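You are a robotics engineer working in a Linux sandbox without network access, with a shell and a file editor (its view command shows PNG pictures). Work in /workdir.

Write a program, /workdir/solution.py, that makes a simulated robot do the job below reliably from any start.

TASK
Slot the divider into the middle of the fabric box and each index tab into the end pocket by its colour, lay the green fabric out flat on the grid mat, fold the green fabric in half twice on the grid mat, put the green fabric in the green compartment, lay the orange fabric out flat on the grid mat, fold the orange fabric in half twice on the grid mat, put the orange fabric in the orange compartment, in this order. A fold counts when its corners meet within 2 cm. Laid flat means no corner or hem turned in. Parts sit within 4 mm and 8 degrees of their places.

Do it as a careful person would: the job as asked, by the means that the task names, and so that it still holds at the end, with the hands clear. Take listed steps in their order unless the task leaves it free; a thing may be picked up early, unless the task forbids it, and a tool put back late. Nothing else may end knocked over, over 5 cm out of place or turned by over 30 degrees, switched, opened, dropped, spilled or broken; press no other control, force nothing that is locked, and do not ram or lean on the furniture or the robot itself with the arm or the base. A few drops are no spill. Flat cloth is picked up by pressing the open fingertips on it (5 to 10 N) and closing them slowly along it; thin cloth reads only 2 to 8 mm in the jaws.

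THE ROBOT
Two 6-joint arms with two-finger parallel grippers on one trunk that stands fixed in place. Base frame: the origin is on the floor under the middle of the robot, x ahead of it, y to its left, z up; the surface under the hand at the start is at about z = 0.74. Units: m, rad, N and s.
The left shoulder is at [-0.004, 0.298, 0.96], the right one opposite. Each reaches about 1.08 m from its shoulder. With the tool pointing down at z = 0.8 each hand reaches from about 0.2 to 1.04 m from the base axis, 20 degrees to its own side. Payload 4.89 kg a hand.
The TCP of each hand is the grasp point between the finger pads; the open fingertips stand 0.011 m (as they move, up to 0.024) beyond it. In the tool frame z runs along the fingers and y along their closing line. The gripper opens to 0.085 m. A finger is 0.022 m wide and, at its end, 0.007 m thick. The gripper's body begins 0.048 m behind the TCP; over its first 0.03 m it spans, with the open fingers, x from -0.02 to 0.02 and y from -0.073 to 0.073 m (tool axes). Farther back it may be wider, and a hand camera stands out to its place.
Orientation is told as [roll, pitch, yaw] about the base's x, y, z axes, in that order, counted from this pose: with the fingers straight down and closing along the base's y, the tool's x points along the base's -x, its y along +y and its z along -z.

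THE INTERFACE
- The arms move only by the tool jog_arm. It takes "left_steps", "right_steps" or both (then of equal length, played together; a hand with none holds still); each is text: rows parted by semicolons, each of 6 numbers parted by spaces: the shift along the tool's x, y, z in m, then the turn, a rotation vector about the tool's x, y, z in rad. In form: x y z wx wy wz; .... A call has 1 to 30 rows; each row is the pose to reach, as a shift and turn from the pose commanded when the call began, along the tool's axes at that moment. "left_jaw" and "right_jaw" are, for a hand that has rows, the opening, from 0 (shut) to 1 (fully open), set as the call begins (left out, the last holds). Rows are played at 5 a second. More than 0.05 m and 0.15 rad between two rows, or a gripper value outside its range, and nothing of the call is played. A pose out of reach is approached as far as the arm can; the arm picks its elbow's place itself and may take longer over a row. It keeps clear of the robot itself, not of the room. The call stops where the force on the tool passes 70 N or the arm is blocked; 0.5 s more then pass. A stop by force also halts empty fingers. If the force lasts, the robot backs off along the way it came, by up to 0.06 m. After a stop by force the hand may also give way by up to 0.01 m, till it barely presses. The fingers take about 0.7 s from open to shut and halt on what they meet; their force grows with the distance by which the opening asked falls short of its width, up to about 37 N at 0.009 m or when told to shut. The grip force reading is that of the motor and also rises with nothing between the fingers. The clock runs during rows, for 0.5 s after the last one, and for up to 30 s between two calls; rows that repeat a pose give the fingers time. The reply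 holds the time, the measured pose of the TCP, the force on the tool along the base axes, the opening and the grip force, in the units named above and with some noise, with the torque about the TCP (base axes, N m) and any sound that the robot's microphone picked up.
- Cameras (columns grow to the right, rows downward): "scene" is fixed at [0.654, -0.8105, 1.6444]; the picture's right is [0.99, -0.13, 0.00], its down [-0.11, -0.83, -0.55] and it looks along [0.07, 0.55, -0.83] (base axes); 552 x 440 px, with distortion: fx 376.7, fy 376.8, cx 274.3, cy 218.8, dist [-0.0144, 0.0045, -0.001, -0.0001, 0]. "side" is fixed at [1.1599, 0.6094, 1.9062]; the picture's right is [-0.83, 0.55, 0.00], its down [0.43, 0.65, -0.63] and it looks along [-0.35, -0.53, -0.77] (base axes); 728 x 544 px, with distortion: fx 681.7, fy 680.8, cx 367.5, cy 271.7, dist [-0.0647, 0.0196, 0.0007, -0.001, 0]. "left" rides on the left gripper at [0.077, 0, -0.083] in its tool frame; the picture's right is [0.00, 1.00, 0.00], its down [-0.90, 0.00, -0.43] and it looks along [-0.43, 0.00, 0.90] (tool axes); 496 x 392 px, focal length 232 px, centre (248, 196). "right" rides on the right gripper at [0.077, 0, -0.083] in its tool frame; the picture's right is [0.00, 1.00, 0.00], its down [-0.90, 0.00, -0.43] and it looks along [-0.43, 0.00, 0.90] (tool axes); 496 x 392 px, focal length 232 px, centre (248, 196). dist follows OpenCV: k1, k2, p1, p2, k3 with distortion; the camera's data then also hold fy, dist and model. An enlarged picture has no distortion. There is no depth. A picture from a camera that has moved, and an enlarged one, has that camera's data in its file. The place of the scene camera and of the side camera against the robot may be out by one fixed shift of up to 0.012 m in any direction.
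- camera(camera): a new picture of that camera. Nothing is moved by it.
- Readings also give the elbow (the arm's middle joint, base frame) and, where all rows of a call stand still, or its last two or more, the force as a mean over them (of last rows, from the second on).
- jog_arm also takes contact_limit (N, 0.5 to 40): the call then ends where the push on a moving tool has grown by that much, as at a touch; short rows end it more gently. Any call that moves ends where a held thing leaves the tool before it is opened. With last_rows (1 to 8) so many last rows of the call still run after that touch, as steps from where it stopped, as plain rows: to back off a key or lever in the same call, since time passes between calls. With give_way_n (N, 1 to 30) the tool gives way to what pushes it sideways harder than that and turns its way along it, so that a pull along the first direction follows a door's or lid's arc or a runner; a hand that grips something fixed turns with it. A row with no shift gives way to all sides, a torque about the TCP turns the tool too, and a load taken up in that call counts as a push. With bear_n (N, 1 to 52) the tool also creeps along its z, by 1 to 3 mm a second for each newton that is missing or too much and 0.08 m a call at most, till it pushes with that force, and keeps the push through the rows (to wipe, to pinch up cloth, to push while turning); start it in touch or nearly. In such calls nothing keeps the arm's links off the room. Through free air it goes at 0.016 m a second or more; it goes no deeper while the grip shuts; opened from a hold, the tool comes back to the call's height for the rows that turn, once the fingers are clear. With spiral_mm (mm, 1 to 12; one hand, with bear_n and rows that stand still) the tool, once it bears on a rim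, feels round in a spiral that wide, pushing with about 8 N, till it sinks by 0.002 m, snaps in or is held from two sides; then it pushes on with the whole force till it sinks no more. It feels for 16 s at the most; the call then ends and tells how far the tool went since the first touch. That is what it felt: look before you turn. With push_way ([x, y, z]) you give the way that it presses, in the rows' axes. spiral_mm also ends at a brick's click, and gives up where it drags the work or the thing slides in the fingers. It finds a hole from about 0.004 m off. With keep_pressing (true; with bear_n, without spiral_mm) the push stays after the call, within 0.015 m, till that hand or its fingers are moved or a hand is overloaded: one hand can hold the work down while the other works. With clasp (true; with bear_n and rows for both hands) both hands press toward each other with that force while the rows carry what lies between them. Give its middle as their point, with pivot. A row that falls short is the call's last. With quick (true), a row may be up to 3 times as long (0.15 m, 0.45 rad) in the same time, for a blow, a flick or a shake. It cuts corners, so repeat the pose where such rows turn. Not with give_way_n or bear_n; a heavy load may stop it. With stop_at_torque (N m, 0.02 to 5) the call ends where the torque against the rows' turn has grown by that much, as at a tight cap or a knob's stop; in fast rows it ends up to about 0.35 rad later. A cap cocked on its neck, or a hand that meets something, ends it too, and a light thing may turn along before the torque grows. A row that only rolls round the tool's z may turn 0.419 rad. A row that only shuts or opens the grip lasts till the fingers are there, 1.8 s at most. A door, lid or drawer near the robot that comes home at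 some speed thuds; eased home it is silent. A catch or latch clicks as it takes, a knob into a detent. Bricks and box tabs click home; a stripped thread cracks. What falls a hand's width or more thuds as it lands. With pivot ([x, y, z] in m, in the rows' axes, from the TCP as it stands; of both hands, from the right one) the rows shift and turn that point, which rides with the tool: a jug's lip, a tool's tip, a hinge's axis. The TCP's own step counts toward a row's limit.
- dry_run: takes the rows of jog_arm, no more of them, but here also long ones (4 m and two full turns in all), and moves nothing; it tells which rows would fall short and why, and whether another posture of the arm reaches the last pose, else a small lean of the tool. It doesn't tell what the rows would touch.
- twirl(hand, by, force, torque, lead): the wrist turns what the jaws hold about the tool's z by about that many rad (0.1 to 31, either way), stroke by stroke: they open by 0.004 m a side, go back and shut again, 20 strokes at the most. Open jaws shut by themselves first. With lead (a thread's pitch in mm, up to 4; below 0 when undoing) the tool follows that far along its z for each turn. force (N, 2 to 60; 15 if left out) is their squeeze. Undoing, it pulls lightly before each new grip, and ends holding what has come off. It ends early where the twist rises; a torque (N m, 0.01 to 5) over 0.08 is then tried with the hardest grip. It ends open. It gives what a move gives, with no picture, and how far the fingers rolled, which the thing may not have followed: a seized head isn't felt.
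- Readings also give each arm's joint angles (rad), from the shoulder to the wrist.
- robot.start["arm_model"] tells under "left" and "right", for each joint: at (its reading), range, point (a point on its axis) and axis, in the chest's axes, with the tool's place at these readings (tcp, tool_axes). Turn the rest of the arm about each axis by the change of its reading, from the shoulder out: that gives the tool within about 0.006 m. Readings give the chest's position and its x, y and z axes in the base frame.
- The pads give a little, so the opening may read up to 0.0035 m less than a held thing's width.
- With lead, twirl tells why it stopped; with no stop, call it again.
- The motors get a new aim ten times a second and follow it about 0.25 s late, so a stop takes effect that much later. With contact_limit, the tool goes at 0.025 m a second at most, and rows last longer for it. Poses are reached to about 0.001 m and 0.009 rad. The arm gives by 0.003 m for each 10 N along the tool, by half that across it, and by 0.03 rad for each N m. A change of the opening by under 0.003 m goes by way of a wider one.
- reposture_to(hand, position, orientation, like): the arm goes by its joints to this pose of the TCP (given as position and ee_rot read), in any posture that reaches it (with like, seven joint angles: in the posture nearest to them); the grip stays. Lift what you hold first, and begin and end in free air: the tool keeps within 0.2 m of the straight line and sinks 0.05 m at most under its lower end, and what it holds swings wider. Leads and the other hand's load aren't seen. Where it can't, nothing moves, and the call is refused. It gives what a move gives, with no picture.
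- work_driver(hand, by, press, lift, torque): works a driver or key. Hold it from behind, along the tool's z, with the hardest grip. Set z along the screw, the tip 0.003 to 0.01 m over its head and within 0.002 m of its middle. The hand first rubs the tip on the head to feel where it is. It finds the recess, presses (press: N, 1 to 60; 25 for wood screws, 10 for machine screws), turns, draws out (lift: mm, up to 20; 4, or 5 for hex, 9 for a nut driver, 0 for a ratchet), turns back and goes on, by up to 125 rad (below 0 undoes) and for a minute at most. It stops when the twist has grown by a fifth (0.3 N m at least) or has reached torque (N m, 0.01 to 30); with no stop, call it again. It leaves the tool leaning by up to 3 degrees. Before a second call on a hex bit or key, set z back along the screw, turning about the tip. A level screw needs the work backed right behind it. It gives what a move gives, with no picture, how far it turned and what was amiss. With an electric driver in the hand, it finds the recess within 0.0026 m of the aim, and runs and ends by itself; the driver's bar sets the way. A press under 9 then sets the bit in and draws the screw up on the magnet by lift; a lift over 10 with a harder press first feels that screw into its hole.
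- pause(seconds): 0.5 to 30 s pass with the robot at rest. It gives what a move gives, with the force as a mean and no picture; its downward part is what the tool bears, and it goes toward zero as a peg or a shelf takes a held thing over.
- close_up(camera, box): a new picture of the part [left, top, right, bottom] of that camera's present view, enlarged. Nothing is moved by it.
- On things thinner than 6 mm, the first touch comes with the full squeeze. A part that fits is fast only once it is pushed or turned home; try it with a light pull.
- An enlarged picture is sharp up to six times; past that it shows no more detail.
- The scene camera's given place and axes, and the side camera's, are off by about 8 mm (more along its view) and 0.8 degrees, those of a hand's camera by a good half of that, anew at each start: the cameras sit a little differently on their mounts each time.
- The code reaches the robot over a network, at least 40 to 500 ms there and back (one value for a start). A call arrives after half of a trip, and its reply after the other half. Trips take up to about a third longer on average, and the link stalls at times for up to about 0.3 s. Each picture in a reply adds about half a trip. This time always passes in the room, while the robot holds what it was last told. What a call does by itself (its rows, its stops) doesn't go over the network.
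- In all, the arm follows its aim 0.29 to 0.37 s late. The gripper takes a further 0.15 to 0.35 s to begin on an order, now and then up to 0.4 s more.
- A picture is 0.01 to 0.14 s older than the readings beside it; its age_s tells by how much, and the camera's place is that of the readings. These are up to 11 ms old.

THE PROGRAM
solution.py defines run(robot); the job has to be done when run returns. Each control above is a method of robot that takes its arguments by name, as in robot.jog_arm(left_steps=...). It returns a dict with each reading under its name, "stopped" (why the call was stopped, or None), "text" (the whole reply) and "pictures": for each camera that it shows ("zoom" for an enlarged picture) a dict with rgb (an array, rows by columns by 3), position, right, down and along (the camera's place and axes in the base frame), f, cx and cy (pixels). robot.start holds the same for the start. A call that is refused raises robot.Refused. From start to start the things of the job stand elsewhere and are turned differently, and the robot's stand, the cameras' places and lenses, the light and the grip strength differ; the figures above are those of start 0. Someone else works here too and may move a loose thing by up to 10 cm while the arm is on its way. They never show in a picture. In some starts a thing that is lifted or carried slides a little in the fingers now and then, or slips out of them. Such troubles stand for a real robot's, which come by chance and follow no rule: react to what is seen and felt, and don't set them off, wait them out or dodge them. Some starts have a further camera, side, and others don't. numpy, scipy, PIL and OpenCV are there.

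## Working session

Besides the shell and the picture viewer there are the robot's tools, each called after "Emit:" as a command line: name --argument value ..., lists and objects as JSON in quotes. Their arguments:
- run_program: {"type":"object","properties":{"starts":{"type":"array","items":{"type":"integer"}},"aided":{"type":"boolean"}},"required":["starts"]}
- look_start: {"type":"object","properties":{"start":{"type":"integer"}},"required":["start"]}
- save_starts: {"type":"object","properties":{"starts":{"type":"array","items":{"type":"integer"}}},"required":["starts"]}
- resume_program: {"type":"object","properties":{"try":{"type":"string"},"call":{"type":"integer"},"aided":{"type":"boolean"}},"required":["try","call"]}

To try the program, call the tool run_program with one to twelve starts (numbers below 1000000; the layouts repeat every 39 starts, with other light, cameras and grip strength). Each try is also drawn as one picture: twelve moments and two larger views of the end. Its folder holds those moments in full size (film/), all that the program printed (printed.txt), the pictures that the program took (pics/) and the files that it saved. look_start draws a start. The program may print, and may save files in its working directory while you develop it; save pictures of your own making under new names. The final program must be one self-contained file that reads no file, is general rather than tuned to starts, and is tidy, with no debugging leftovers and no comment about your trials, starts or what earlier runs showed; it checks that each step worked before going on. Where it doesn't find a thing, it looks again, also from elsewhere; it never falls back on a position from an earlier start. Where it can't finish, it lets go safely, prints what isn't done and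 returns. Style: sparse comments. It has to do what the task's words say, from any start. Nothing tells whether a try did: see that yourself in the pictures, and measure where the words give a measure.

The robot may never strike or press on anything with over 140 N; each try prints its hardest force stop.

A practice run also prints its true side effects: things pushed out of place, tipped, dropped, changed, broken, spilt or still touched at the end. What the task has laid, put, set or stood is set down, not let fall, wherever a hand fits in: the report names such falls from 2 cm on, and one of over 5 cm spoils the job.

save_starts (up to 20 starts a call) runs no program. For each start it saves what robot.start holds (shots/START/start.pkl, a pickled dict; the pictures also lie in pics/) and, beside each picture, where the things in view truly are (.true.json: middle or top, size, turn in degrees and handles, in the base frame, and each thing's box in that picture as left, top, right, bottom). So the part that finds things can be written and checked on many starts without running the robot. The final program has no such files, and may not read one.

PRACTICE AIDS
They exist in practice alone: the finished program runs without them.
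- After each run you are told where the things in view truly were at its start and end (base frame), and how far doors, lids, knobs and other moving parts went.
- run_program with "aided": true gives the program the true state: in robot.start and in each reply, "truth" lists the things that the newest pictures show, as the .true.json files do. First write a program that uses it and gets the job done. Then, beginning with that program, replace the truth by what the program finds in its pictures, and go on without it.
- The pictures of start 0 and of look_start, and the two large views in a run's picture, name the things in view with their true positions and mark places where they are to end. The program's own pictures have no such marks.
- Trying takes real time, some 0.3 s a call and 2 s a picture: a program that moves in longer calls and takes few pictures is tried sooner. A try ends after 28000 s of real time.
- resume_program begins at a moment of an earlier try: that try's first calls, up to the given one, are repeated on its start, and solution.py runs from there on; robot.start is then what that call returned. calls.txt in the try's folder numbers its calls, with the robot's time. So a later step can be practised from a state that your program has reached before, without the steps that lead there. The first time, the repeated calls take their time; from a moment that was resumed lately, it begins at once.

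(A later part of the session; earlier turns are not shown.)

```bash
cd /workdir && cat src/30_cloth.py; cat body_cloth19.py; cat body_rigid20.py
```

```text
# ---------------------------------------------------------------- seeing the fabrics

SIDE = 0.245
DEPTH = 0.032
MARGIN = 0.02
EDGE = 0.011


def dyed(view, colour):
    red, blue, bright = view.tones()
    if colour == 'green':
        return (red < -0.13) & (blue < -0.06) & (bright > 12)
    return (red > 0.22) & (blue < -0.08) & (blue > -1.55 * red) & (bright > 12)


def cloth_mask(view, colour, near, allowed=True):
    """The fabric's pixels: its dyed squares or stripes, and the pale threads among them."""
    mm = view.scale(near) / 1000
    core = morph(dyed(view, colour) & allowed, cv2.MORPH_OPEN, 0.6 * mm)
    fringe = morph(core, cv2.MORPH_DILATE, 5.5 * mm)
    bluish = view.tones()[1] > 0.11
    around = [cv2.GaussianBlur((m & ~fringe).astype(np.float32), (0, 0), 4 * mm) for m in (bluish, ~bluish)]
    mask = morph(core, cv2.MORPH_CLOSE, 6 * mm) | (fringe & (around[0] > 4 * around[1]))
    return morph(mask & ~bluish, cv2.MORPH_CLOSE, 1.2 * mm)


def fit_line(points):
    """A point on the line through most of the points, and its direction in their order."""
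    x, y, px, py = cv2.fitLine(points[:, :2].astype(np.float32) * 1000, cv2.DIST_HUBER, 1.0, 0.01, 0.01).ravel()
    along = np.array([x, y, 0.0])
    return np.array([px / 1000, py / 1000, points[0, 2]]), along * np.sign(along @ (points[-1] - points[0]))


def crossing(first, second):
    (p, a), (q, b) = first, second
    return p + a * np.cross(q - p, b)[2] / np.cross(a, b)[2]


class Corner:
    """Where two hems meet, or would meet if the tip were not turned in."""

    def __init__(self, tip, inward, index, missing=0.0, merit=0.0):
        self.tip, self.inward, self.index, self.missing, self.merit = tip, inward, index, missing, merit

    def side(self, sense):
        """The direction of the hem that leaves the corner in this sense round the outline."""
        return turn(-sense * np.pi / 4 * UP) @ self.inward


Spot = collections.namedtuple('Spot', 'point closing bulk index merit corner')
Flaw = collections.namedtuple('Flaw', 'size foot outward astride')


class Cloth:
    """A fabric as it lies in one picture: its outline, hems and corners."""

    def __init__(self, view, colour, near, half=0.27, free=None):
        self.chart = chart = Chart(near, (half, half), 0.001)
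        mask = chart.draw(view, cloth_mask(view, colour, near)) > 0.5
        patches = blobs(mask if free is None else mask & free(chart.points), 400)
        if not patches:
            raise Trouble('the %s fabric is not in view' % colour)
        self.mask = ndimage.binary_fill_holes(patches[0])
        self.area = self.mask.sum() * chart.step ** 2
        self.middle = chart.points[self.mask].mean(0)
        edge = outline(self.mask)[::-1]
        run = np.r_[0, np.cumsum(np.linalg.norm(np.diff(edge, axis=0), axis=1))]
        edge = np.column_stack([np.interp(np.arange(run[-1]), run, c) for c in edge.T])
        self.edge = chart.place(ndimage.gaussian_filter1d(edge, 1.0, axis=0, mode='wrap'))
        self.seen = view.inside(view.project(self.edge), 3) & (np.abs(self.edge - near).max(1) < half - 0.004)
        self.read_weave(view)
        self.corners = self.find_corners()

    def read_weave(self, view):
        """Marks the stretches of the outline that run with the pattern, as hems do and most folds do not."""
        ink = self.chart.draw(view, np.log(view.rgb[..., 2] + 4.0))
        self.ink = ink = cv2.GaussianBlur(ink, (0, 0), 1.0) - cv2.GaussianBlur(ink, (0, 0), 6.0)
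        slope = (cv2.Sobel(ink, -1, 1, 0) + 1j * cv2.Sobel(ink, -1, 0, 1)) * morph(self.mask, cv2.MORPH_ERODE, 3)
        weave = np.abs(slope) ** 2 * np.exp(4j * np.angle(slope))
        cells = self.chart.cell(self.edge)
        local = sum(k * sample(cv2.GaussianBlur(part, (0, 0), 6), cells) for k, part in ((1, weave.real), (1j, weave.imag)))
        along = np.roll(self.edge, -7, 0) - np.roll(self.edge, 7, 0)
        slant = np.abs(wrap(np.arctan2(along[:, 1], along[:, 0]) - np.angle(local) / 4, np.pi / 2))
        self.hem = (slant < 0.25) & self.seen
        self.grain = np.angle(weave.sum()) / 4

    def evenness(self, tip, first, second):
        """How much of the pattern inside a corner is explained by threads along its two hems."""
        steps = np.arange(0.0, 0.032, 0.001)
        patch = sample(self.ink, self.chart.cell(tip + steps[:, None, None] * first + steps[:, None] * second))
        return float((patch.mean(0).var() + patch.mean(1).var()) / (patch.var() + 1e-6))

    def stretch(self, first, last):
        return np.arange(first, last) % len(self.edge)

    def find_corners(self):
        along = np.roll(self.edge, -8, 0) - np.roll(self.edge, 8, 0)
        before, after = np.roll(along, 22, 0), np.roll(along, -22, 0)
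        self.bend = bend = np.arctan2(np.cross(before, after)[:, 2], (before * after).sum(1))
        found = []
        for i in np.flatnonzero((bend > 0.7) & self.seen)[::3]:
            for gap, length in ((4, 24), (6, 44), (16, 40), (28, 40)):
                sides = self.stretch(i - gap - length, i - gap), self.stretch(i + gap, i + gap + length)
                hem = min(self.hem[side].mean() for side in sides)
                if hem < 0.6:
                    continue
                lines = [fit_line(self.edge[side]) for side in sides]
                if np.cross(lines[0][1], lines[1][1])[2] < 0.92:
                    continue
                tip, inward = crossing(*lines), unit(lines[1][1] - lines[0][1])
                ragged = max(np.abs(np.cross(self.edge[side] - p, a)[:, 2]).mean() for side, (p, a) in zip(sides, lines))
                missing = max(((self.edge[self.stretch(i - gap, i + gap)] - tip) @ inward).min(), 0.0)
                even = self.evenness(tip + inward * (0.01 + missing), -lines[0][1], lines[1][1])
                merit = hem * np.sqrt(even) * min(1.0, 0.6 + length / 100) - 150 * ragged - 10 * missing
                found.append(Corner(tip, inward, i, missing, merit))
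        corners = []
        for corner in sorted(found, key=lambda c: -c.merit):
            if corner.merit > 0.1 and all(norm(corner.tip - c.tip) > 0.04 for c in corners):
                corners.append(corner)
        return corners

    def spot(self, index):
        """A point of the outline, with the directions along it and into the cloth."""
        point, along = fit_line(self.edge[self.stretch(index - 14, index + 15)])
        return point, along, np.cross(UP, along)

    def add_relief(self, views, mat):
        """Measures how high the fabric stands over the mat."""
        low, high = self.edge.min(0), self.edge.max(0)
        self.map = Chart(at_height((low + high) / 2, mat.p[2]), (high - low)[:2] / 2 + 0.03, 0.0012)
        height, cost = relief(views, self.map, np.arange(-0.006, 0.0301, 0.0012))
        cloth = sample(morph(self.mask, cv2.MORPH_DILATE, 12), self.chart.cell(self.map.points), 0)
        bare = ~cloth & (np.abs(mat.local(self.map.points)[..., :2]) < MAT / 2 - 0.008).all(-1) & (np.abs(height) < 0.004)
        terms = (self.map.points - self.middle) * [1, 1, 0] + UP
        if bare.sum() > 2000:
            known = terms[bare][::20]
            plane = least_squares(lambda x: np.r_[known @ x - height[bare][::20], 0.3 * x[:2]], np.zeros(3), loss='cauchy', f_scale=0.0004).x
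            height -= terms @ plane
        self.height = np.where(cost < 0.3, height, 0.03)

    def under(self, point, closing):
        """The share of the fingertips that would be on the cloth at a pinch, and how high the cloth is there."""
        patch = point + np.linspace(-0.024, 0.024, 13)[:, None, None] * closing + np.linspace(-0.012, 0.012, 7)[:, None] * np.cross(UP, closing)
        on = sample(self.mask, self.chart.cell(patch), 0)
        heights = sample(self.height, self.map.cell(patch))[on]
        return min(on[:2].mean(), on[-2:].mean()), np.median(heights) if on.any() else 0.0

    def spots(self):
        """Places to pinch; the best take a single layer at a true corner, the next best at a hem or a pointed tip."""
        found = []
        for corner, sense in itertools.product(self.corners, (1, -1)):
            point = corner.tip + corner.side(sense) * (MARGIN + 1.4 * corner.missing) + corner.side(-sense) * DEPTH
            found.append((0.7, Spot(point, corner.side(-sense), corner.inward, corner.index, 0.5 + 0.5 * corner.merit, True)))
        sharpness = np.linalg.norm(np.roll(self.edge, 35, 0) + np.roll(self.edge, -35, 0) - 2 * self.edge, axis=1) / 0.07
        for i in np.flatnonzero((sharpness > 0.72) & (sharpness == ndimage.maximum_filter1d(sharpness, 60, mode='wrap')) & self.seen):
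            inward = unit(self.edge[self.stretch(i - 35, i + 36)].mean(0) - self.edge[i])
            if sample(self.mask, self.chart.cell(self.edge[i] + 0.02 * inward[None]), 0)[0]:
                found.append((0.2, Spot(self.edge[i] + 0.028 * inward, inward, inward, i, 0.7, True)))
                found.append((0.0, Spot(self.edge[i] + 0.018 * inward, np.cross(UP, inward), inward, i, 0.65, True)))
        for i in range(0, len(self.edge), 12):
            point, along, inward = self.spot(i)
            near = self.stretch(i - 20, i + 21)
            straight = np.abs((self.edge[near] - point) @ inward).max() < 0.004
            merit = 0.25 + 0.35 * self.hem[near].mean() * straight
            if self.seen[near].all():
                found.append((0.7, Spot(point + DEPTH * inward, inward, inward, i, merit, False)))
                if straight:
                    found.append((0.7, Spot(point + EDGE * inward, along, inward, i, merit - 0.1, False)))
        spots = []
        for least, spot in found:
            cover, height = self.under(spot.point, spot.closing)
            if cover >= least:
                spots.append(spot._replace(merit=spot.merit * np.interp(height, [0.003, 0.005, 0.009, 0.02], [1, 0.85, 0.55, 0.25])))
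        return spots

    def share_hem(self, first, second):
        """Whether one straight hem runs between two spots."""
        count = len(self.edge)
        start, end = min((first.index, second.index), (second.index, first.index), key=lambda ends: (ends[1] - ends[0]) % count)
        length = (end - start) % count
        return 60 < length < 1100 * norm(self.edge[end] - self.edge[start]) and self.hem[self.stretch(start, start + length)].mean() > 0.55

    def quad(self):
        """The corners of the four straight sides that fit the outline, and how far it strays from them."""
        points = cv2.boxPoints(cv2.minAreaRect(self.edge[:, :2].astype(np.float32)))
        points = np.column_stack([points, np.full(4, self.edge[0, 2])])
        lines = []
        for a, b in zip(points, np.roll(points, -1, 0)):
            off = np.abs(np.cross(self.edge - a, unit(b - a))[:, 2])
            share = (self.edge - a) @ (b - a) / norm(b - a) ** 2
            side = self.edge[(off < 0.035) & (np.abs(share - 0.5) < 0.4)]
            lines.append(fit_line(side if len(side) > 20 else np.array([a, b])))
        points = np.array([crossing(a, b) for a, b in zip(lines, lines[1:] + lines[:1])])
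        stray = np.min([np.abs(np.cross(self.edge - p, along)[:, 2]) for p, along in lines], axis=0).max()
        return points, max(stray, np.linalg.norm(self.edge[:, None] - points, axis=2).min(0).max() - 0.003)

    def peak(self):
        """How high the cloth stands at the most, specks aside."""
        inside = sample(morph(self.mask, cv2.MORPH_ERODE, 4), self.chart.cell(self.map.points), 0)
        return np.percentile(self.height[inside], 99.5)

    def flaws(self):
        """Ridges and turned-in places near the rim, worst first, each with its inner foot and the way out."""
        corners, found = self.quad()[0], []
        depths, middle = np.arange(0.0, 0.13, 0.002), corners.mean(0)
        for a, b in zip(corners, np.roll(corners, -1, 0)):
            along, out = unit(b - a), np.cross(unit(b - a), UP)
            stations = [(a + along * s, out * np.sign(out @ (a - middle))) for s in np.linspace(0.02, norm(b - a) - 0.02, 7)]
            for k, (point, outward) in enumerate([(a, unit(a - middle))] + stations):
                strip = point - depths[:, None, None] * outward + np.linspace(-0.008, 0.008, 5)[:, None] * np.cross(UP, outward)
                on = sample(self.mask, self.chart.cell(strip), 0)
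                heights = (sample(self.height, self.map.cell(strip)) * on).mean(1)
                gap = int(on[:, 2].argmax())
                top = int(heights[:38].argmax())
                first = min(max(top + 4, 2 * gap + 2), 45)
                rough = np.array([heights[i:i + 8].max() for i in range(first, 52)])
                foot = first + int((np.maximum(rough, 0.004) + 0.0001 * np.arange(len(rough))).argmin())
                size = (heights[top] - 1.5 * max(rough[foot - first] - 0.003, 0)) * (1.0 if k in (1, 7) else 0.8)
                size += (0.7 if k else 1.0) * max(depths[gap] - 0.003, 0)
                rims = [i for i in range(gap + 1, top - 5) if heights[i:i + 4].max() < 0.0045 and on[i:i + 4].all() and foot - i < 28 and heights[top] > 0.006]
                if on[foot:foot + 8].all():
                    found.append(Flaw(size, point - depths[foot] * outward, outward, depths[foot - rims[-1] - 4] if rims else 0.0))
        return sorted(found, key=lambda flaw: -flaw.size)

    def is_square(self):
        short, long, stray = self.misfit(SIDE, SIDE)
        return self.area > 0.046 and short < 0.065 and long < 0.03 and stray < 0.05

    def misfit(self, length, width):
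        """How much the shortest side lacks and the longest has in excess, against a rectangle, and how ragged they are."""
        points, stray = self.quad()
        sides = np.linalg.norm(points - np.roll(points, 1, 0), axis=1)
        excess = sides - np.tile([length, width] if sides[::2].sum() > sides[1::2].sum() else [width, length], 2)
        return -excess.min(), excess.max(), stray

    def is_flat(self):
        short, long, stray = self.misfit(SIDE, SIDE)
        return self.seen.all() and short < 0.012 and long < 0.018 and stray < 0.008 and self.peak() < 0.012

    def is_folded(self, length, width):
        short, long, stray = self.misfit(length, width)
        return self.seen.all() and short < 0.02 and long < 0.012 and stray < 0.012
TIME_LIMIT=290
class Cell:
    def __init__(s,robot):
        s.body,s.eyes,s.mat=quick_setup(robot); s.chance=np.random.default_rng(START)
        d=thing(robot.start.get('truth'),'divider') or dict(centre=[.97,-.267,.779],yaw=-123.)
        s.rack=Frame.flat(at_height(d['centre'],.74),np.radians(d['yaw']))
    def park(s,h): return park_pose(s.body,h)
    def free(s,p): return s.mat.local(p)[...,1]<0.19
    def find_heap(s,c): return np.array([.62,-.47,.74] if c=='green' else [.79,-.54,.74])
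    def clear(s,p,R,opening=0.034):
        H=np.vstack([Arm.HAND,[[0,k*(opening/2+d),z,r] for k in(1,-1) for d,z,r in((.003,.005,.012),(.012,-.03,.018))]])
        c=s.mat.local(p+H[:,:3]@R.T); r=H[:,3]
        k=s.rack.local(p+H[:,:3]@R.T)
        if ((abs(k[:,0])<.092+r)&(abs(k[:,1]+.022)<.04+r)&(k[:,2]-r<.072)).any(): return False
        return not ((c[:,1]+r>0.188)&(c[:,2]-r<0.052)).any()
    def snapshot(s,tag):
        c=s.eyes.fixed[-1]; s.eyes.look(c,[s.body.pose(h)[0]+dz*UP for h in HANDS for dz in (0,-0.25) if s.body.width(h)<0.02],0.08,tag=tag)
def chain(robot):
    cell=Cell(robot); mat=cell.mat; U,V=mat.R[:,0],mat.R[:,1]
    global ASTRIDE,GATHER,ASIDE,OVER
    col='orange'; ASTRIDE=START%3==2; GATHER=[.034,.05,.05][START%3]; ASIDE=[0,0,.012][START%3]; OVER=[.068,.1][START%2]
    f=Fabric(cell,col)
    cloth=f.spread(f.survey(cell.find_heap(col)))
    packet=f.fold(cloth,-.07 if col=='green' else .06)
    floor=Frame.flat([.719,.069,.746] if col=='green' else [.891,.042,.746],np.radians(-9))
    f.stow(packet,floor)
    b,e=cell.body,cell.eyes
    peek(b,e,'left',floor.p,-UP+0.35*b.arms['left'].outward(floor.p),0.33,0.11,'stowed')
    note('DONE')
def run(robot):
    try: chain(robot)
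    except Exception: note(traceback.format_exc())
    savelog()
PARTS={'divider':(0.06,0.066,0.0,0.05),'green index tab':(0.05,0.056,-0.177,0.05),'orange index tab':(0.05,0.056,0.177,0.05)}
def edge_grip(top,lean,depth=0.018,tip=0.0205):
    R=turn([lean,0,0])@tool_frame(-UP,[-1,0,0]); k=0.006*min(lean/0.35,1)
    return Frame([0,k*np.cos(lean)-tip*np.sin(lean),top-depth+0.011*np.sin(lean)+tip*np.cos(lean)],R)
def facing(f,arm):
    return f if f.R[:,1]@arm.outward(f.p)>0 else Frame(f.p,flipped(f.R))
def chain(robot):
    b,e,mat=setup(robot); arm=b.arms['right']; T={t['name']:t for t in robot.start['truth']}
    def learn():
        for t in b.now.get('truth') or []: T[t['name']]=t
    def shot(cam,pts,m,tag):
        v=e.look(cam,pts,m,tag=tag); return v
    def fresh(cam='scene'):
        r=robot.camera(camera=cam)
        for t in r['truth']: T[t['name']]=t
        return r['truth']
    fresh(); box=Frame.flat([.805,.055,.74],np.radians(-9))
    rim=box.place(rectangle(.185,.09,.03)[0]+[0,0,.03])
    def view(h,target,tilt,az,dist,pts,m,tag):
        out=turn(UP*np.radians(az))@b.arms[h].outward(target)
        p,R=e.aimed(h,target,-UP*np.cos(np.radians(tilt))+out*np.sin(np.radians(tilt)),dist,np.cross(UP,out))
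        if b.arms[h].solve(p,R) is None: note('unreachable',tag); return
        b.travel({h:(p,R),HANDS[h=='left']:park_pose(b,HANDS[h=='left'])})
        shot(h,pts,m,tag)
    view('right',mat.place([.15,-.1,0]),35,0,.5,None,0,'wide')
    d=np.array(T['divider']['centre'])
    for az,tilt in((35,45),(-35,45),(0,15)):
        view('right',d-[.02,0,.01],tilt,az,.28,[d-[.02,0,.01]],.11,'rack')
    if START%4==0:
        for tilt,az in((10,0),(40,0),(40,50),(40,-50)):
            view('left',box.p,tilt,az,.3,rim,.01,'box')
            for u,v in((-.177,0),(.177,0),(0,.08),(0,-.08)): shot('left',[box.place([u,v,.03])],.045,'detail')
    else: view('left',box.p,10,0,.33,rim,.01,'box')
    b.travel({'left':(np.array([.45,.3,1.05]),TOOL_DOWN)})
    for name,(width,top,u,mouth) in PARTS.items():
        fresh(); t=T[name]; note(name,t['centre'],t['yaw'],t['tilt'])
        part=facing(Frame.flat(at_height(t['centre'],t['foot_top_z'][0]),np.radians(t['yaw'])),arm)
        goal=facing(Frame.flat(box.place([u,0,.006]),np.radians(81)),arm)
        for lean in np.radians(np.arange(0,51,5)):
            g=edge_grip(top,lean); A,B=part.holding(g),goal.holding(g)
            if all(arm.solve(F.p+z*UP+0.008*arm.outward(F.p),F.R) is not None for F,z in((A,.025),(B,.052))): break
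        else: note('out of reach'); continue
        note('lean',np.degrees(lean))
        pre=A.p-.05*A.R[:,2]+.03*UP
        b.travel({'right':(pre+.05*UP-.03*arm.outward(pre),A.R)},{'right':width+.022})
        b.move('right',pre); shot('right',part.place([[x,0,z] for x in(-.085,.085) for z in(0,top)]) if u==0 else part.place([[x,0,z] for x in(-.025,.025) for z in(0,top)]),.015,'pre')
        b.move('right',A.p,A.R,speed=.1); show(b,'right','at'); note('err',A.local(b.pose('right')[0]),rotvec(A.R.T@b.pose('right')[1]))
        b.stay(['right'],5,0.0); show(b,'right','closed')
        b.move('right',A.p+.025*UP,speed=.06); show(b,'right','lifted')
        high=A.p+.09*UP-.05*arm.outward(A.p); over=B.p+.09*UP-.04*arm.outward(B.p)
        s=b.sweep({'right':[(high,A.R),(over,B.R),(B.p+.054*UP,B.R)]},.18); show(b,'right','hover'); note('err',B.local(b.pose('right')[0]-.054*UP),rotvec(B.R.T@b.pose('right')[1]))
        held=Frame(*b.pose('right')).holding(g.inverse())
        shot('right',None,0,'hover'); shot('right',held.place([[x,0,z] for x in(-.025,.025) for z in(-.02,top)]),.015,'held')
        shot('side' if 'side' in e.fixed else 'scene',[held.p+.04*UP],.15,'outside')
        tr=thing(fresh('right'),name); note('held truth',tr and (tr['centre'],tr['yaw'],tr['tilt']),'expected',held.place([0,0,top/2]))
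        if b.width('right')<0.03: note('LOST'); b.move('right',b.pose('right')[0]+.05*UP); continue
        p,R=b.pose('right'); drop=.054-(.008 if u else -.001)
        s=b.play({'right':[(B.p+(.054-z)*UP,B.R) for z in np.r_[np.arange(.002,.024,.002),np.arange(.024,drop,.004),drop]]},contact_limit=5)
        show(b,'right','down'); note('height',(b.pose('right')[0]-B.p)[2])
        if (b.pose('right')[0]-B.p)[2]>.02:
            shot('right',None,0,'stuck'); p,R=b.pose('right')
            b.move('right',p+.003*UP,R)
            s=b.play({'right':[b.pose('right')]*3},bear_n=6,spiral_mm=5,push_way=[float(x) for x in R.T@-UP]); note('spiral',b.now['text'][:300].replace('\n',' '))
            note('height',goal.local(b.pose('right')[0])-g.p); p,R=b.pose('right')
            b.play({'right':[(at_height(p,z),R) for z in np.arange(p[2]-.002,B.p[2]+.054-drop,-.003)] or [(p,R)]},contact_limit=8); show(b,'right','down'); note('height',(b.pose('right')[0]-B.p)[2])
        shot('side' if 'side' in e.fixed else 'scene',[goal.p+.06*UP],.15,'outside')
        b.stay(['right'],4,width+.018)
        p,R=b.pose('right'); b.move('right',p-.05*R[:,2]+.03*UP,speed=.12)
        shot('right',None,0,'after'); shot('right',goal.place([[x,0,z] for x in(-.03,.03) for z in(.02,top)]),.015,'seated')
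        tr=fresh('right'); t=thing(tr,name); note('end',t and (box.local(t['centre']),t['yaw'],t['tilt']),(thing(tr,'fabric box') or {}).get('centre'))
        b.move('right',b.pose('right')[0]+.06*UP-.04*arm.outward(p))
    view('left',box.p,10,0,.33,rim,.01,'box')
    view('right',d-[.02,0,.02],20,0,.25,[d-[.02,0,.02]],.1,'empty')
    note('DONE')
def run(robot):
    try: chain(robot)
    except Exception: note(traceback.format_exc())
    savelog()
```

```bash
cd /workdir && cat src/10_vision.py
```

```text
# ---------------------------------------------------------------- pictures

class View:
    """A picture with its camera's place; R's columns are the picture's right, down and along."""

    def __init__(self, picture, white=None):
        self.rgb = picture['rgb']
        self.p = np.array(picture['position'], float)
        self.R = Rotation.from_matrix(np.column_stack([picture[k] for k in ('right', 'down', 'along')])).as_matrix()
        self.f = np.array([picture['f'], picture.get('fy') or picture['f']], float)
        self.centre = np.array([picture['cx'], picture['cy']], float) - 0.5
        self.dist = np.zeros(5) if picture.get('dist') is None else np.array(picture['dist'], float)
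        self.size = np.array(self.rgb.shape[1::-1])
        self.white = np.ones(3) if white is None else white
        self.known = {}

    def move_to(self, frame):
        self.p, self.R = frame.p, frame.R

    def project(self, points):
        d = (np.asarray(points, float) - self.p) @ self.R
        xy = d[..., :2] / np.maximum(d[..., 2:], 1e-3)
        if self.dist.any():
            r2 = np.minimum((xy ** 2).sum(-1, keepdims=True), 1.5)
            xy = xy * (1 + self.dist[0] * r2 + self.dist[1] * r2 ** 2)
        return xy * self.f + self.centre

    def rays(self, pixels):
        xy = (np.asarray(pixels, float) - self.centre) / self.f
        r2 = (xy ** 2).sum(-1, keepdims=True)
        xy = xy / (1 + self.dist[0] * r2 + self.dist[1] * r2 ** 2)
        d = np.concatenate([xy, np.ones_like(r2)], -1) @ self.R.T
        return d / np.linalg.norm(d, axis=-1, keepdims=True)

    def on_plane(self, pixels, z):
        d = self.rays(pixels)
        return self.p + d * (z - self.p[2]) / np.minimum(d[..., 2:], -1e-3)

    def inside(self, pixels, margin=0):
        return ((pixels >= margin) & (pixels <= self.size - 1 - margin)).all(-1)

    def scale(self, point):
        """Pixels per metre at a point."""
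        return self.f[0] / max((point - self.p) @ self.R[:, 2], 0.02)

    def tones(self, blur=0.8):
        """Log ratios red/green and blue/green after white balance, and the brightness."""
        rgb = cv2.GaussianBlur(self.rgb.astype(np.float32), (0, 0), blur) / self.white.astype(np.float32)
        log = np.log(rgb + 4)
        return log[..., 0] - log[..., 1], log[..., 2] - log[..., 1], rgb.mean(-1)


def sample(image, pixels, order=1):
    return ndimage.map_coordinates(image, [pixels[..., 1], pixels[..., 0]], order=order, mode='nearest')


def disc(radius):
    return cv2.getStructuringElement(cv2.MORPH_ELLIPSE, (2 * max(int(round(radius)), 1) + 1,) * 2)


def morph(mask, operation, radius):
    return cv2.morphologyEx(mask.astype(np.uint8), operation, disc(radius)) > 0


def blobs(mask, least=1):
    """The connected patches of a mask, largest first."""
    n, labels, stats, _ = cv2.connectedComponentsWithStats(mask.astype(np.uint8))
    order = 1 + np.argsort(-stats[1:, cv2.CC_STAT_AREA])
    return [labels == i for i in order[:12] if stats[i, cv2.CC_STAT_AREA] >= least]


def outline(mask):
    contours = cv2.findContours(mask.astype(np.uint8), cv2.RETR_EXTERNAL, cv2.CHAIN_APPROX_NONE)[0]
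    return max(contours, key=len)[:, 0].astype(float)


class Chart:
    """A level map of part of the table, with its first axis along the columns."""

    def __init__(self, centre, half, step, angle=0.0):
        self.step, self.axes = step, np.array([heading(angle), heading(angle + np.pi / 2)])
        self.origin = centre - np.asarray(half) @ self.axes
        columns, rows = (int(2 * h / step) + 1 for h in half)
        self.points = self.place(np.stack(np.meshgrid(np.arange(columns), np.arange(rows)), -1))

    def place(self, cells):
        return self.origin + np.asarray(cells, float) * self.step @ self.axes

    def cell(self, points):
        return (points - self.origin) @ self.axes.T / self.step

    def draw(self, view, image):
        """The image as it lies on the map; zero where the view does not reach."""
        pixels = view.project(self.points).astype(np.float32)
        return cv2.remap(image.astype(np.float32), pixels, None, cv2.INTER_LINEAR)


def relief(views, chart, heights):
    """The height over each cell of a chart at which the views agree best, and how much they still differ there."""
    size = chart.points.shape[1::-1]
    cells = np.float32([[0, 0], [size[0], 0], size, [0, size[1]]])
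    inks, costs = [], []
    for view in views:
        mm = view.scale(chart.points.mean((0, 1))) / 1000
        ink = np.log(view.rgb[..., ::2].astype(np.float32) + 8)
        ink = cv2.GaussianBlur(ink, (0, 0), 0.7 * mm) - cv2.GaussianBlur(ink, (0, 0), 3 * mm)
        inks.append(ink / np.sqrt(cv2.GaussianBlur((ink ** 2).sum(-1), (0, 0), 4 * mm) + 0.0004)[..., None])
    for z in heights:
        maps = [cv2.getPerspectiveTransform(cells, np.float32(view.project(chart.place(cells) + z * UP))) for view in views]
        laid = [cv2.warpPerspective(ink, M, size, flags=cv2.INTER_LINEAR | cv2.WARP_INVERSE_MAP) for ink, M in zip(inks, maps)]
        spread = sum((a - b) ** 2 for a, b in itertools.combinations(laid, 2)) / len(laid) ** 2
        costs.append(cv2.GaussianBlur(spread[..., 0] + spread[..., 1], (0, 0), 0.0035 / chart.step))
    costs = np.array(costs)
    best = np.clip((costs + np.float32(np.abs(heights))[:, None, None]).argmin(0), 1, len(heights) - 2)
    below, cost, above = (np.take_along_axis(costs, best[None] + k, 0)[0] for k in (-1, 0, 1))
    shift = np.clip(0.5 * (below - above) / np.maximum(below - 2 * cost + above, 1e-6), -1, 1)
    return heights[best] + shift * (heights[1] - heights[0]), cost


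def find_edges(view, image, points, tangents, reach, signs=None):
    """Searches across projected edges for the steepest step; gives pixels, normals and steepness.

    With signs, the image's first layer has to rise in their direction, and any others sharpen the search."""
    pixels = view.project(points)
    along = view.project(points + 1e-4 * tangents) - pixels
    along /= np.maximum(np.linalg.norm(along, axis=1, keepdims=True), 1e-9)
    normals = along[:, ::-1] * [1, -1]
    if signs is not None:
        normals *= np.sign(((view.project(points + 1e-4 * signs) - pixels) * normals).sum(1, keepdims=True) + 1e-12)
    offsets = np.arange(-np.ceil(reach) - 2, np.ceil(reach) + 2.1, 0.5)
    lines = pixels[:, None] + offsets[:, None] * normals[:, None]
    layers = image.reshape(image.shape[:2] + (-1,)).transpose(2, 0, 1)
    profile = np.array([sum(sample(layer, lines + k * along[:, None]) for k in (-2, 0, 2)) / 3 for layer in layers])
    slope = ndimage.gaussian_filter1d(profile, 2.0, axis=2, order=1, mode='nearest') * 2
    if signs is None or len(layers) == 1:
        slope = np.linalg.norm(slope, axis=0) if signs is None else slope[0]
    else:
        slope = ndimage.gaussian_filter1d(slope[0], 3.0, mode='nearest') * np.sqrt(np.linalg.norm(slope[1:], axis=0))
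    best = 3 + (slope * (1 - 0.3 * (offsets / offsets[-1]) ** 2))[:, 3:-3].argmax(1)
    before, peak, after = (slope[np.arange(len(best)), best + k] for k in (-1, 0, 1))
    shift = np.clip(0.5 * (before - after) / np.minimum(before - 2 * peak + after, -1e-9), -1, 1)
    found = pixels + (offsets[best] + 0.5 * shift)[:, None] * normals
    usable = view.inside(lines[:, 0], 2) & view.inside(lines[:, -1], 2) & (np.abs(shift) < 1)
    return found, normals, np.where(usable, peak, 0.0)


def rectangle(half_u, half_v, spacing):
    """Points round a rectangle, with the directions along and out of its sides."""
    points, tangents, normals = [], [], []
    for out, reach, span in (([1, 0, 0], half_u, half_v), ([0, 1, 0], half_v, half_u)):
        for out in (np.array(out, float), -np.array(out, float)):
            along = np.cross(UP, out)
            for s in np.arange(-span + spacing, span - spacing / 2, spacing):
                points.append(out * reach + along * s)
                tangents.append(along)
                normals.append(out)
    return np.array(points), np.array(tangents), np.array(normals)


class Frame:
    """Where a thing is and how it is turned."""

    def __init__(self, p, R):
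        self.p, self.R = np.array(p, float), np.array(R, float)

    @classmethod
    def flat(cls, p, angle):
        return cls(p, turn(angle * UP))

    def place(self, local):
        return self.p + np.asarray(local, float) @ self.R.T

    def local(self, points):
        return (np.asarray(points, float) - self.p) @ self.R

    def nudged(self, change):
        """Shifted and turned along its own axes."""
        return Frame(self.place(change[:3]), self.R @ turn(change[3:]))

    def holding(self, inner):
        return Frame(self.place(inner.p), self.R @ inner.R)

    def relative(self, other):
        return Frame(self.local(other.p), self.R.T @ other.R)

    def inverse(self):
        return Frame(-self.p @ self.R, self.R.T)

    @property
    def pose(self):
        return self.p, self.R


# ---------------------------------------------------------------- cameras and the mat

MAT = np.array([0.32, 0.35])
TABLE_GUESS = 0.74
WHITE = 150


def mat_blue(view):
    red, blue, bright = view.tones()
    return (blue - red > 0.25) & (blue > 0.08) & (bright > 35)


def spot_mat(views):
    """The grid mat's rough place, from the view that shows most of it."""
    chart = Chart(np.array([0.8, 0.0, TABLE_GUESS]), (0.55, 1.0), 0.004)
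    best = (0.6, None)
    for view in views:
        for blob in blobs(morph(chart.draw(view, mat_blue(view)) > 0.5, cv2.MORPH_OPEN, 2), 2000):
            corners = chart.place(cv2.boxPoints(cv2.minAreaRect(outline(blob).astype(np.float32))))
            sides = sorted([corners[1] - corners[0], corners[2] - corners[1]], key=norm)
            misfit = np.abs([norm(s) for s in sides] / MAT - 1).max()
            score = min(blob.sum() * chart.step ** 2 / MAT.prod(), 1) - 5 * misfit
            if score > best[0]:
                best = (score, Frame.flat(corners.mean(0), wrap(bearing(sides[0]), np.pi)))
    return best[1]


def table_white(view, mat):
    """A camera's colour cast and exposure, from the bare table just outside the mat."""
    pixels = view.project(mat.place(rectangle(*(MAT / 2 + 0.015), 0.005)[0]))
    pixels = pixels[view.inside(pixels, 2)].astype(int)
    rgb = cv2.blur(view.rgb, (3, 3))[pixels[:, 1], pixels[:, 0]] + 1.0
    tone = np.log(rgb / rgb[:, 1:2])
    pale = (np.abs(tone - [0.07, 0, -0.03]).max(1) < 0.25) & (rgb[:, 1] > 45) & (rgb.max(1) < 252)
    return np.exp(np.median(tone[pale], axis=0)) * np.median(rgb[pale, 1]) / WHITE if pale.sum() > 10 else None


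def calibrate(views, mat):
    """Fits the mat's place and a hand camera's seat to the mat's edges in several of its views."""
    points, tangents, normals = rectangle(*(MAT / 2), 0.008)
    given = [Frame(view.p, view.R) for view in views]
    spread = np.r_[0.05, 0.05, 0.2, [0.006] * 3, [0.012] * 3]

    def seat(x):
        for view, frame in zip(views, given):
            view.move_to(frame.nudged(x[3:]))
        return mat.nudged(np.r_[x[:2], 0, 0, 0, x[2]])

    def misses(x):
        placed = seat(x).place(points)
        return np.concatenate([((view.project(placed[keep]) - found) * across).sum(1) for view, (keep, found, across) in zip(views, edges)])

    x = np.zeros(len(spread))
    tones = [(view.tones(), np.sqrt(view.rgb[..., 0].astype(np.float32))) for view in views]
    for reach in (24, 12, 6, 3, 2):
        now, edges = seat(x), []
        for view, ((red, blue, _), image) in zip(views, tones):
            found, across, steep = find_edges(view, image, now.place(points), tangents @ now.R.T, reach, normals @ now.R.T)
            inner, outer = found - 6 * across, found + 5 * across
            keep = (steep > 0.1) & (sample(blue - red, inner) > 0.2) & (np.abs(sample(blue - red, outer)) < 0.15)
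            edges.append((keep, found[keep], across[keep]))
        x = least_squares(lambda x: np.r_[misses(x), 0.7 * x / spread], x, x_scale=spread, loss='soft_l1', f_scale=reach / 5, max_nfev=12).x
    if len(misses(x)) < 150 or np.median(np.abs(misses(x))) > 0.8:
        raise Trouble('the views of the mat do not agree')
    return seat(x), x[3:]


def table_edge(views, mat):
    """How far the table's near edge is from the middle of the mat; None if it is not close to the mat."""
    points = mat.place([[-MAT[0] / 2 - 0.055, v, 0] for v in np.linspace(-0.15, 0.15, 31)])
    along, inward, gaps = np.tile(mat.R[:, 1], (31, 1)), np.tile(mat.R[:, 0], (31, 1)), []
    for view in views:
        found, _, steep = find_edges(view, np.sqrt(view.tones()[2]), points, along, 0.045 * view.scale(points[15]), inward)
        gaps.extend(-mat.local(view.on_plane(found[steep > 0.15], mat.p[2]))[:, 0])
    agreeing = max(([gap for gap in gaps if abs(gap - some) < 0.003] for some in gaps), key=len, default=[])
    return float(np.median(agreeing)) if len(agreeing) > 15 else None


class Eyes:
    """Takes pictures and corrects them for colour cast and for the hand cameras' seats."""

    def __init__(self, body):
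        self.body = body
        self.first = {name: View(picture) for name, picture in body.now['pictures'].items()}
        self.fixed = [name for name in self.first if name not in HANDS]
        self.white = {}
        self.seats = {hand: np.zeros(6) for hand in HANDS}
        self.mounts = {hand: Frame(*body.pose(hand)).relative(self.first[hand]) for hand in HANDS}

    def look(self, camera, points=None, margin=0.02):
        """A new picture, enlarged to what lies round the given points."""
        view, box = copy.copy(self.first[camera]), None
        if camera in HANDS:
            view.move_to(Frame(*self.body.pose(camera)).holding(self.mounts[camera]).nudged(self.seats[camera]))
        if points is not None:
            pixels, pad = view.project(points), margin * view.scale(np.mean(points, axis=0))
            low, high = pixels.min(0) - pad, pixels.max(0) + pad
            size = np.minimum(np.maximum(high - low, view.size / 6), view.size)
            corner = np.clip((low + high - size) / 2, 0, view.size - size)
            box = [int(v) for v in np.r_[corner, corner + size]] if (size < 0.9 * view.size).all() else None
        robot = self.body.robot
        reply = robot.camera(camera=camera) if box is None else robot.close_up(camera=camera, box=box)
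        view = View(next(iter(reply['pictures'].values())), self.white.get(camera))
        if camera in HANDS:
            view.move_to(Frame(view.p, view.R).nudged(self.seats[camera]))
        return view

    def aimed(self, hand, target, direction, distance, closing):
        """The tool's pose at which its camera sees a target from a distance, clear of the fingers."""
        R = tool_frame(direction, closing) @ turn([0.0, 0.2, 0.0])
        return target - unit(direction) * distance - R @ self.mounts[hand].p, R
```

```bash
cd /workdir && cat src/20_solids.py
```

```text
# ---------------------------------------------------------------- seeing the box, the divider and the tabs

MATERIALS = ['wood', 'green', 'orange', 'brown']


def likeness(view, material):
    """A picture that is near 1 on a material and falls off on what usually lies round it."""
    if material not in view.known:
        red, blue, bright = view.tones()
        light = np.log((bright + 1) / WHITE)
        view.known[material] = np.clip({
            'wood': lambda: -blue / 0.3,
            'green': lambda: np.minimum(-red, -blue) / 0.3,
            'orange': lambda: (np.minimum(red, -1.2 * blue) + 0.15 * light - 0.1) / 0.3,
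            'brown': lambda: np.minimum(1.6 * red + 0.7 * blue - 0.08 * light, -1.2 * blue) / 0.35,
        }[material](), 0, 1.5)
    return view.known[material]


class Shape:
    """A thing made of blocks; each is a material, two opposite corners and how far its top is drawn in along x."""

    def __init__(self, blocks, spacing):
        self.materials = np.array([MATERIALS.index(block[0]) for block in blocks])
        self.bounds = np.array([np.sort(block[1:3], axis=0) for block in blocks])
        self.low, self.high = self.bounds[:, 0].min(0), self.bounds[:, 1].max(0)
        self.middle = (self.low + self.high) / 2
        self.corners, normals, edges = [], [], []
        for (material, _, _, taper), (low, high) in zip(blocks, self.bounds):
            corners = np.array(list(itertools.product(*zip(low, high))))
            corners[1::2, 0] += taper * np.array([1, 1, -1, -1])
            slope = taper / (high[2] - low[2])
            normals.append([[-1, 0, slope], [1, 0, slope], [0, -1, 0], [0, 1, 0], [0, 0, -1], [0, 0, 1]])
            self.corners.append(corners)
            for start, end in ((corners[i], corners[i + k]) for i in range(8) for k in (1, 2, 4) if not i & k):
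                length, along = norm(end - start), unit(end - start)
                inset = min(length / 2, 0.005)
                for s in np.linspace(inset, length - inset, 1 + int((length - 2 * inset) / spacing)):
                    edges.append(np.r_[start + s * along, along, MATERIALS.index(material)])
        self.normals, edges = np.array(normals), np.array(edges)
        self.offsets = np.einsum('bfk,bck->bfc', self.normals, self.corners).max(2)
        self.corners = np.vstack(self.corners)
        self.points, self.tangents, self.kinds = edges[:, :3], edges[:, 3:6], edges[:, 6].astype(int)

    def cast(self, origin, rays):
        """How far each ray goes till it meets the thing, and the material that it meets."""
        slopes = (rays @ self.normals.reshape(-1, 3).T).reshape((-1,) + self.offsets.shape) + 1e-12
        depths = (self.offsets - self.normals @ origin) / slopes
        enter, leave = np.where(slopes < 0, depths, 0.0).max(2), np.where(slopes > 0, depths, np.inf).min(2)
        enter[enter >= leave] = np.inf
        return enter.min(1), self.materials[enter.argmin(1)]

    def distance(self, points):
        beyond = np.maximum(self.bounds[:, 0] - points[:, None], points[:, None] - self.bounds[:, 1])
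        return np.linalg.norm(np.maximum(beyond, 0), axis=2).min(1)


def box_shape():
    blocks = [('wood', (-0.174, -0.09, 0.0), (0.174, 0.09, 0.0055), 0)]
    for k, colour in ((-1, 'green'), (1, 'orange')):
        blocks += [(colour, (0.0102 * k, -0.0827, 0.0), (0.167 * k, 0.0827, 0.0062), 0),
                   ('wood', (0.168 * k, -0.09, 0.0), (0.174 * k, 0.09, 0.05), 0),
                   ('wood', (-0.174, 0.084 * k, 0.0), (0.174, 0.09 * k, 0.05), 0),
                   ('wood', (0.174 * k, -0.03, 0.019), (0.1835 * k, 0.03, 0.043), 0),
                   ('wood', (-0.008, 0.076 * k, 0.0), (0.008, 0.084 * k, 0.048), 0)]
    return Shape(blocks, 0.005)


BOX = box_shape()
PARTS = {'brown': Shape([('brown', (-0.082, -0.003, 0.0), (0.082, 0.003, 0.044), 0),
                         ('brown', (-0.035, -0.003, 0.044), (0.035, 0.003, 0.066), 0.01)], 0.003),
         **{colour: Shape([(colour, (-0.025, -0.002, 0.0), (0.025, 0.002, 0.056), 0)], 0.002) for colour in ('green', 'orange')}}
RACKS = {name: Shape([('wood', (-shape.high[0] - 0.018, -0.022, -0.006), (shape.high[0] + 0.018, 0.022, 0.016), 0)], 1.0) for name, shape in PARTS.items()}


def hand_shape(opening):
    blocks = [('wood', (-0.038, -0.045, -0.3), (0.038, 0.045, -0.055), 0)]
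    for k in (1, -1):
        blocks += [('wood', (-0.012, k * (opening / 2 + 0.0005), -0.02), (0.012, k * (opening / 2 + 0.014), 0.024), 0),
                   ('wood', (-0.02, k * max(opening / 2 - 0.005, 0.004), -0.09), (0.02, k * (0.05 + 0.3 * opening), -0.014), 0)]
    return Shape(blocks, 1.0)


def seen_at(view, pixels, scene):
    """The depth and the material at each pixel for a list of (shape, frame); the material is -1 where none of them is."""
    rays = view.rays(pixels)
    depths, materials = np.array([shape.cast(frame.local(view.p), rays @ frame.R) for shape, frame in scene]).transpose(1, 0, 2)
    nearest = depths.argmin(0), np.arange(len(rays))
    return depths[nearest], np.where(np.isfinite(depths[nearest]), materials[nearest], -1).astype(int)


def borders(view, shape, frame, others):
    """The edge points at which a thing's material ends in a view, the more telling material at each, and the way into it."""
    points, tangents = frame.place(shape.points), shape.tangents @ frame.R.T
    index = np.flatnonzero(view.inside(view.project(points), 4) & ((points - view.p) @ view.R[:, 2] > 0.03))
    across = np.cross(points[index] - view.p, tangents[index])
    across /= np.linalg.norm(across, axis=1, keepdims=True) + 1e-9
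    reach = np.linalg.norm(points[index] - view.p, axis=1)
    (near, first), (far, second) = (seen_at(view, view.project(points[index] + k * across), [(shape, frame)] + others) for k in (2e-4, -2e-4))
    kinds = shape.kinds[index]
    keep = (np.minimum(near, far) > reach - 0.003) & ((first == kinds) != (second == kinds))
    behind = np.where(first == kinds, second, first)
    cues = np.where(np.isin(behind, (1, 2)), behind, kinds)
    return index[keep], cues[keep], (across * np.where(first == cues, 1, -1)[:, None])[keep]


def fit(views, shape, frame, spread, reaches, others=()):
    """Moves a thing till its edges meet those in the views; also gives the share of them that then do.

    The spread tells how far off it may be: sideways, in height, in tilt and in heading."""
    spread, x = np.repeat(spread, [2, 1, 2, 1]), np.zeros(6)
    pivot = Frame.flat(frame.place(shape.middle), 0.0)
    placed = lambda x: pivot.nudged(x).holding(pivot.relative(frame))

    def misses(x):
        now = placed(x)
        return np.concatenate([((view.project(now.place(points)) - found) * normals).sum(1) / scale for view, scale, points, found, normals in edges])

    for reach in list(reaches) + [0.0]:
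        now, edges, sought = placed(x), [], 0
        for view in views:
            index, cues, inward = borders(view, shape, now, list(others))
            for kind in np.unique(cues):
                own = cues == kind
                points, tangents = shape.points[index[own]], shape.tangents[index[own]] @ now.R.T
                scale, image = view.scale(now.place(points.mean(0))), np.sqrt(view.rgb / view.white, dtype=np.float32)
                if reach:
                    image = np.dstack([np.tanh(1.5 * likeness(view, MATERIALS[kind])), image])
                found, normals, steep = find_edges(view, image, now.place(points), tangents, max(reach, 0.0005) * scale, inward[own] if reach else None)
                keep, sought = steep > (0.003 if reach else 0.08), sought + own.sum()
                edges.append((view, scale + 1000, points[keep], found[keep], normals[keep]))
        if sum(len(edge[2]) for edge in edges) < 12:
            return frame, 0.0
        for _ in range(5):
            miss = misses(x)
            weights = 0.3 / np.hypot(miss, max(reach / 5, 0.0002))
            slopes = np.column_stack([(misses(x + 0.01 * step) - miss) * 100 * weights for step in np.diag(spread)])
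            x = x - spread * np.linalg.solve(slopes.T @ slopes + np.eye(6), slopes.T @ (miss * weights) + x / spread)
        if reach:
            share = (np.abs(misses(x)) < 0.0004).sum() / max(sought, 45 * len(views))
    return placed(x), share


def spot_box(views, table):
    """The box's likeliest frames, from the green and orange floors that lie side by side."""
    chart, found = Chart(np.array([0.8, 0.0, table + 0.015]), (0.55, 0.9), 0.004), []
    for view in views:
        masks = (morph(chart.draw(view, likeness(view, colour)) > 0.7, cv2.MORPH_CLOSE, 2) for colour in ('green', 'orange'))
        for green, orange in itertools.product(*(blobs(morph(mask, cv2.MORPH_OPEN, 6), 300)[:3] for mask in masks)):
            a, b = chart.points[green].mean(0), chart.points[orange].mean(0)
            if abs(norm(b - a) - 0.177) < 0.04:
                found.append((min(green.sum(), orange.sum()), Frame.flat(at_height((a + b) / 2, table), bearing(b - a))))
    return [frame for _, frame in sorted(found, key=lambda option: -option[0])[:3]]


def spot_part(views, name, centre, half):
    """The likeliest frames of a part, standing or lying, by how well its outline covers its colour."""
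    shape, found = PARTS[name], []
    images = [cv2.GaussianBlur(np.minimum(likeness(view, name), 1), (0, 0), 0.001 * view.scale(centre)) for view in views]
    grid = np.array(list(itertools.product(*[np.linspace(a - 0.006, b + 0.006, n) for a, b, n in zip(shape.low, shape.high, (int(120 * shape.high[0]) + 5, 1, 8))])))
    grid[:, 1] = 0.0
    gap = shape.distance(grid)
    for stance, height in ((0.0, 0.004), (0.0, 0.03), (np.pi / 2, 0.003)):
        shown = grid[:, 2] > (-1 if stance else 0.018)
        inside, ring = shown & (gap == 0), shown & (gap > 0.003) & (gap < 0.012)
        points, worth = grid[inside | ring], (inside / inside.sum() - ring / ring.sum())[inside | ring]
        anchor = grid[inside].mean(0)
        chart = Chart(centre + (height + (0 if stance else anchor[2])) * UP, (half, half), 0.004)
        cover = np.mean([chart.draw(view, image) for view, image in zip(views, images)], axis=0)
        cover[morph(cover > 0.45, cv2.MORPH_OPEN, 13)] = 0
        places = chart.points[cover > 0.45][np.argsort(-cover[cover > 0.45])[:1500]]
        options = []
        for yaw in np.arange(0, 2 * np.pi if stance and name == 'brown' else np.pi, np.pi / 16) if len(places) else ():
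            R = turn(yaw * UP) @ turn([stance, 0, 0])
            facing = [np.abs((places - view.p) @ R[:, 1]) / np.linalg.norm(places - view.p, axis=1) + 0.1 for view in views]
            scores = [sample(image, view.project(places[:, None] + (points - anchor) @ R.T), 0) @ worth for view, image in zip(views, images)]
            scores = np.average(scores, axis=0, weights=facing)
            options.append((scores.max(), Frame(places[scores.argmax()] - R @ anchor, R)))
        found += [option for i, option in enumerate(options) if option[0] >= max(options[i - 1][0], options[(i + 1) % len(options)][0], 0.3)]
    return [frame for _, frame in sorted(found, key=lambda option: -option[0])[:4]]


def settled(shape, frame):
    """The frame set exactly upright or flat, if it nearly is."""
    for axis in frame.R.T[1:]:
        if abs(axis[2]) > 0.995:
            R = turn(np.cross(axis, UP * np.sign(axis[2]))) @ frame.R
            return Frame(frame.place(shape.middle) - R @ shape.middle, R)
    return frame
```

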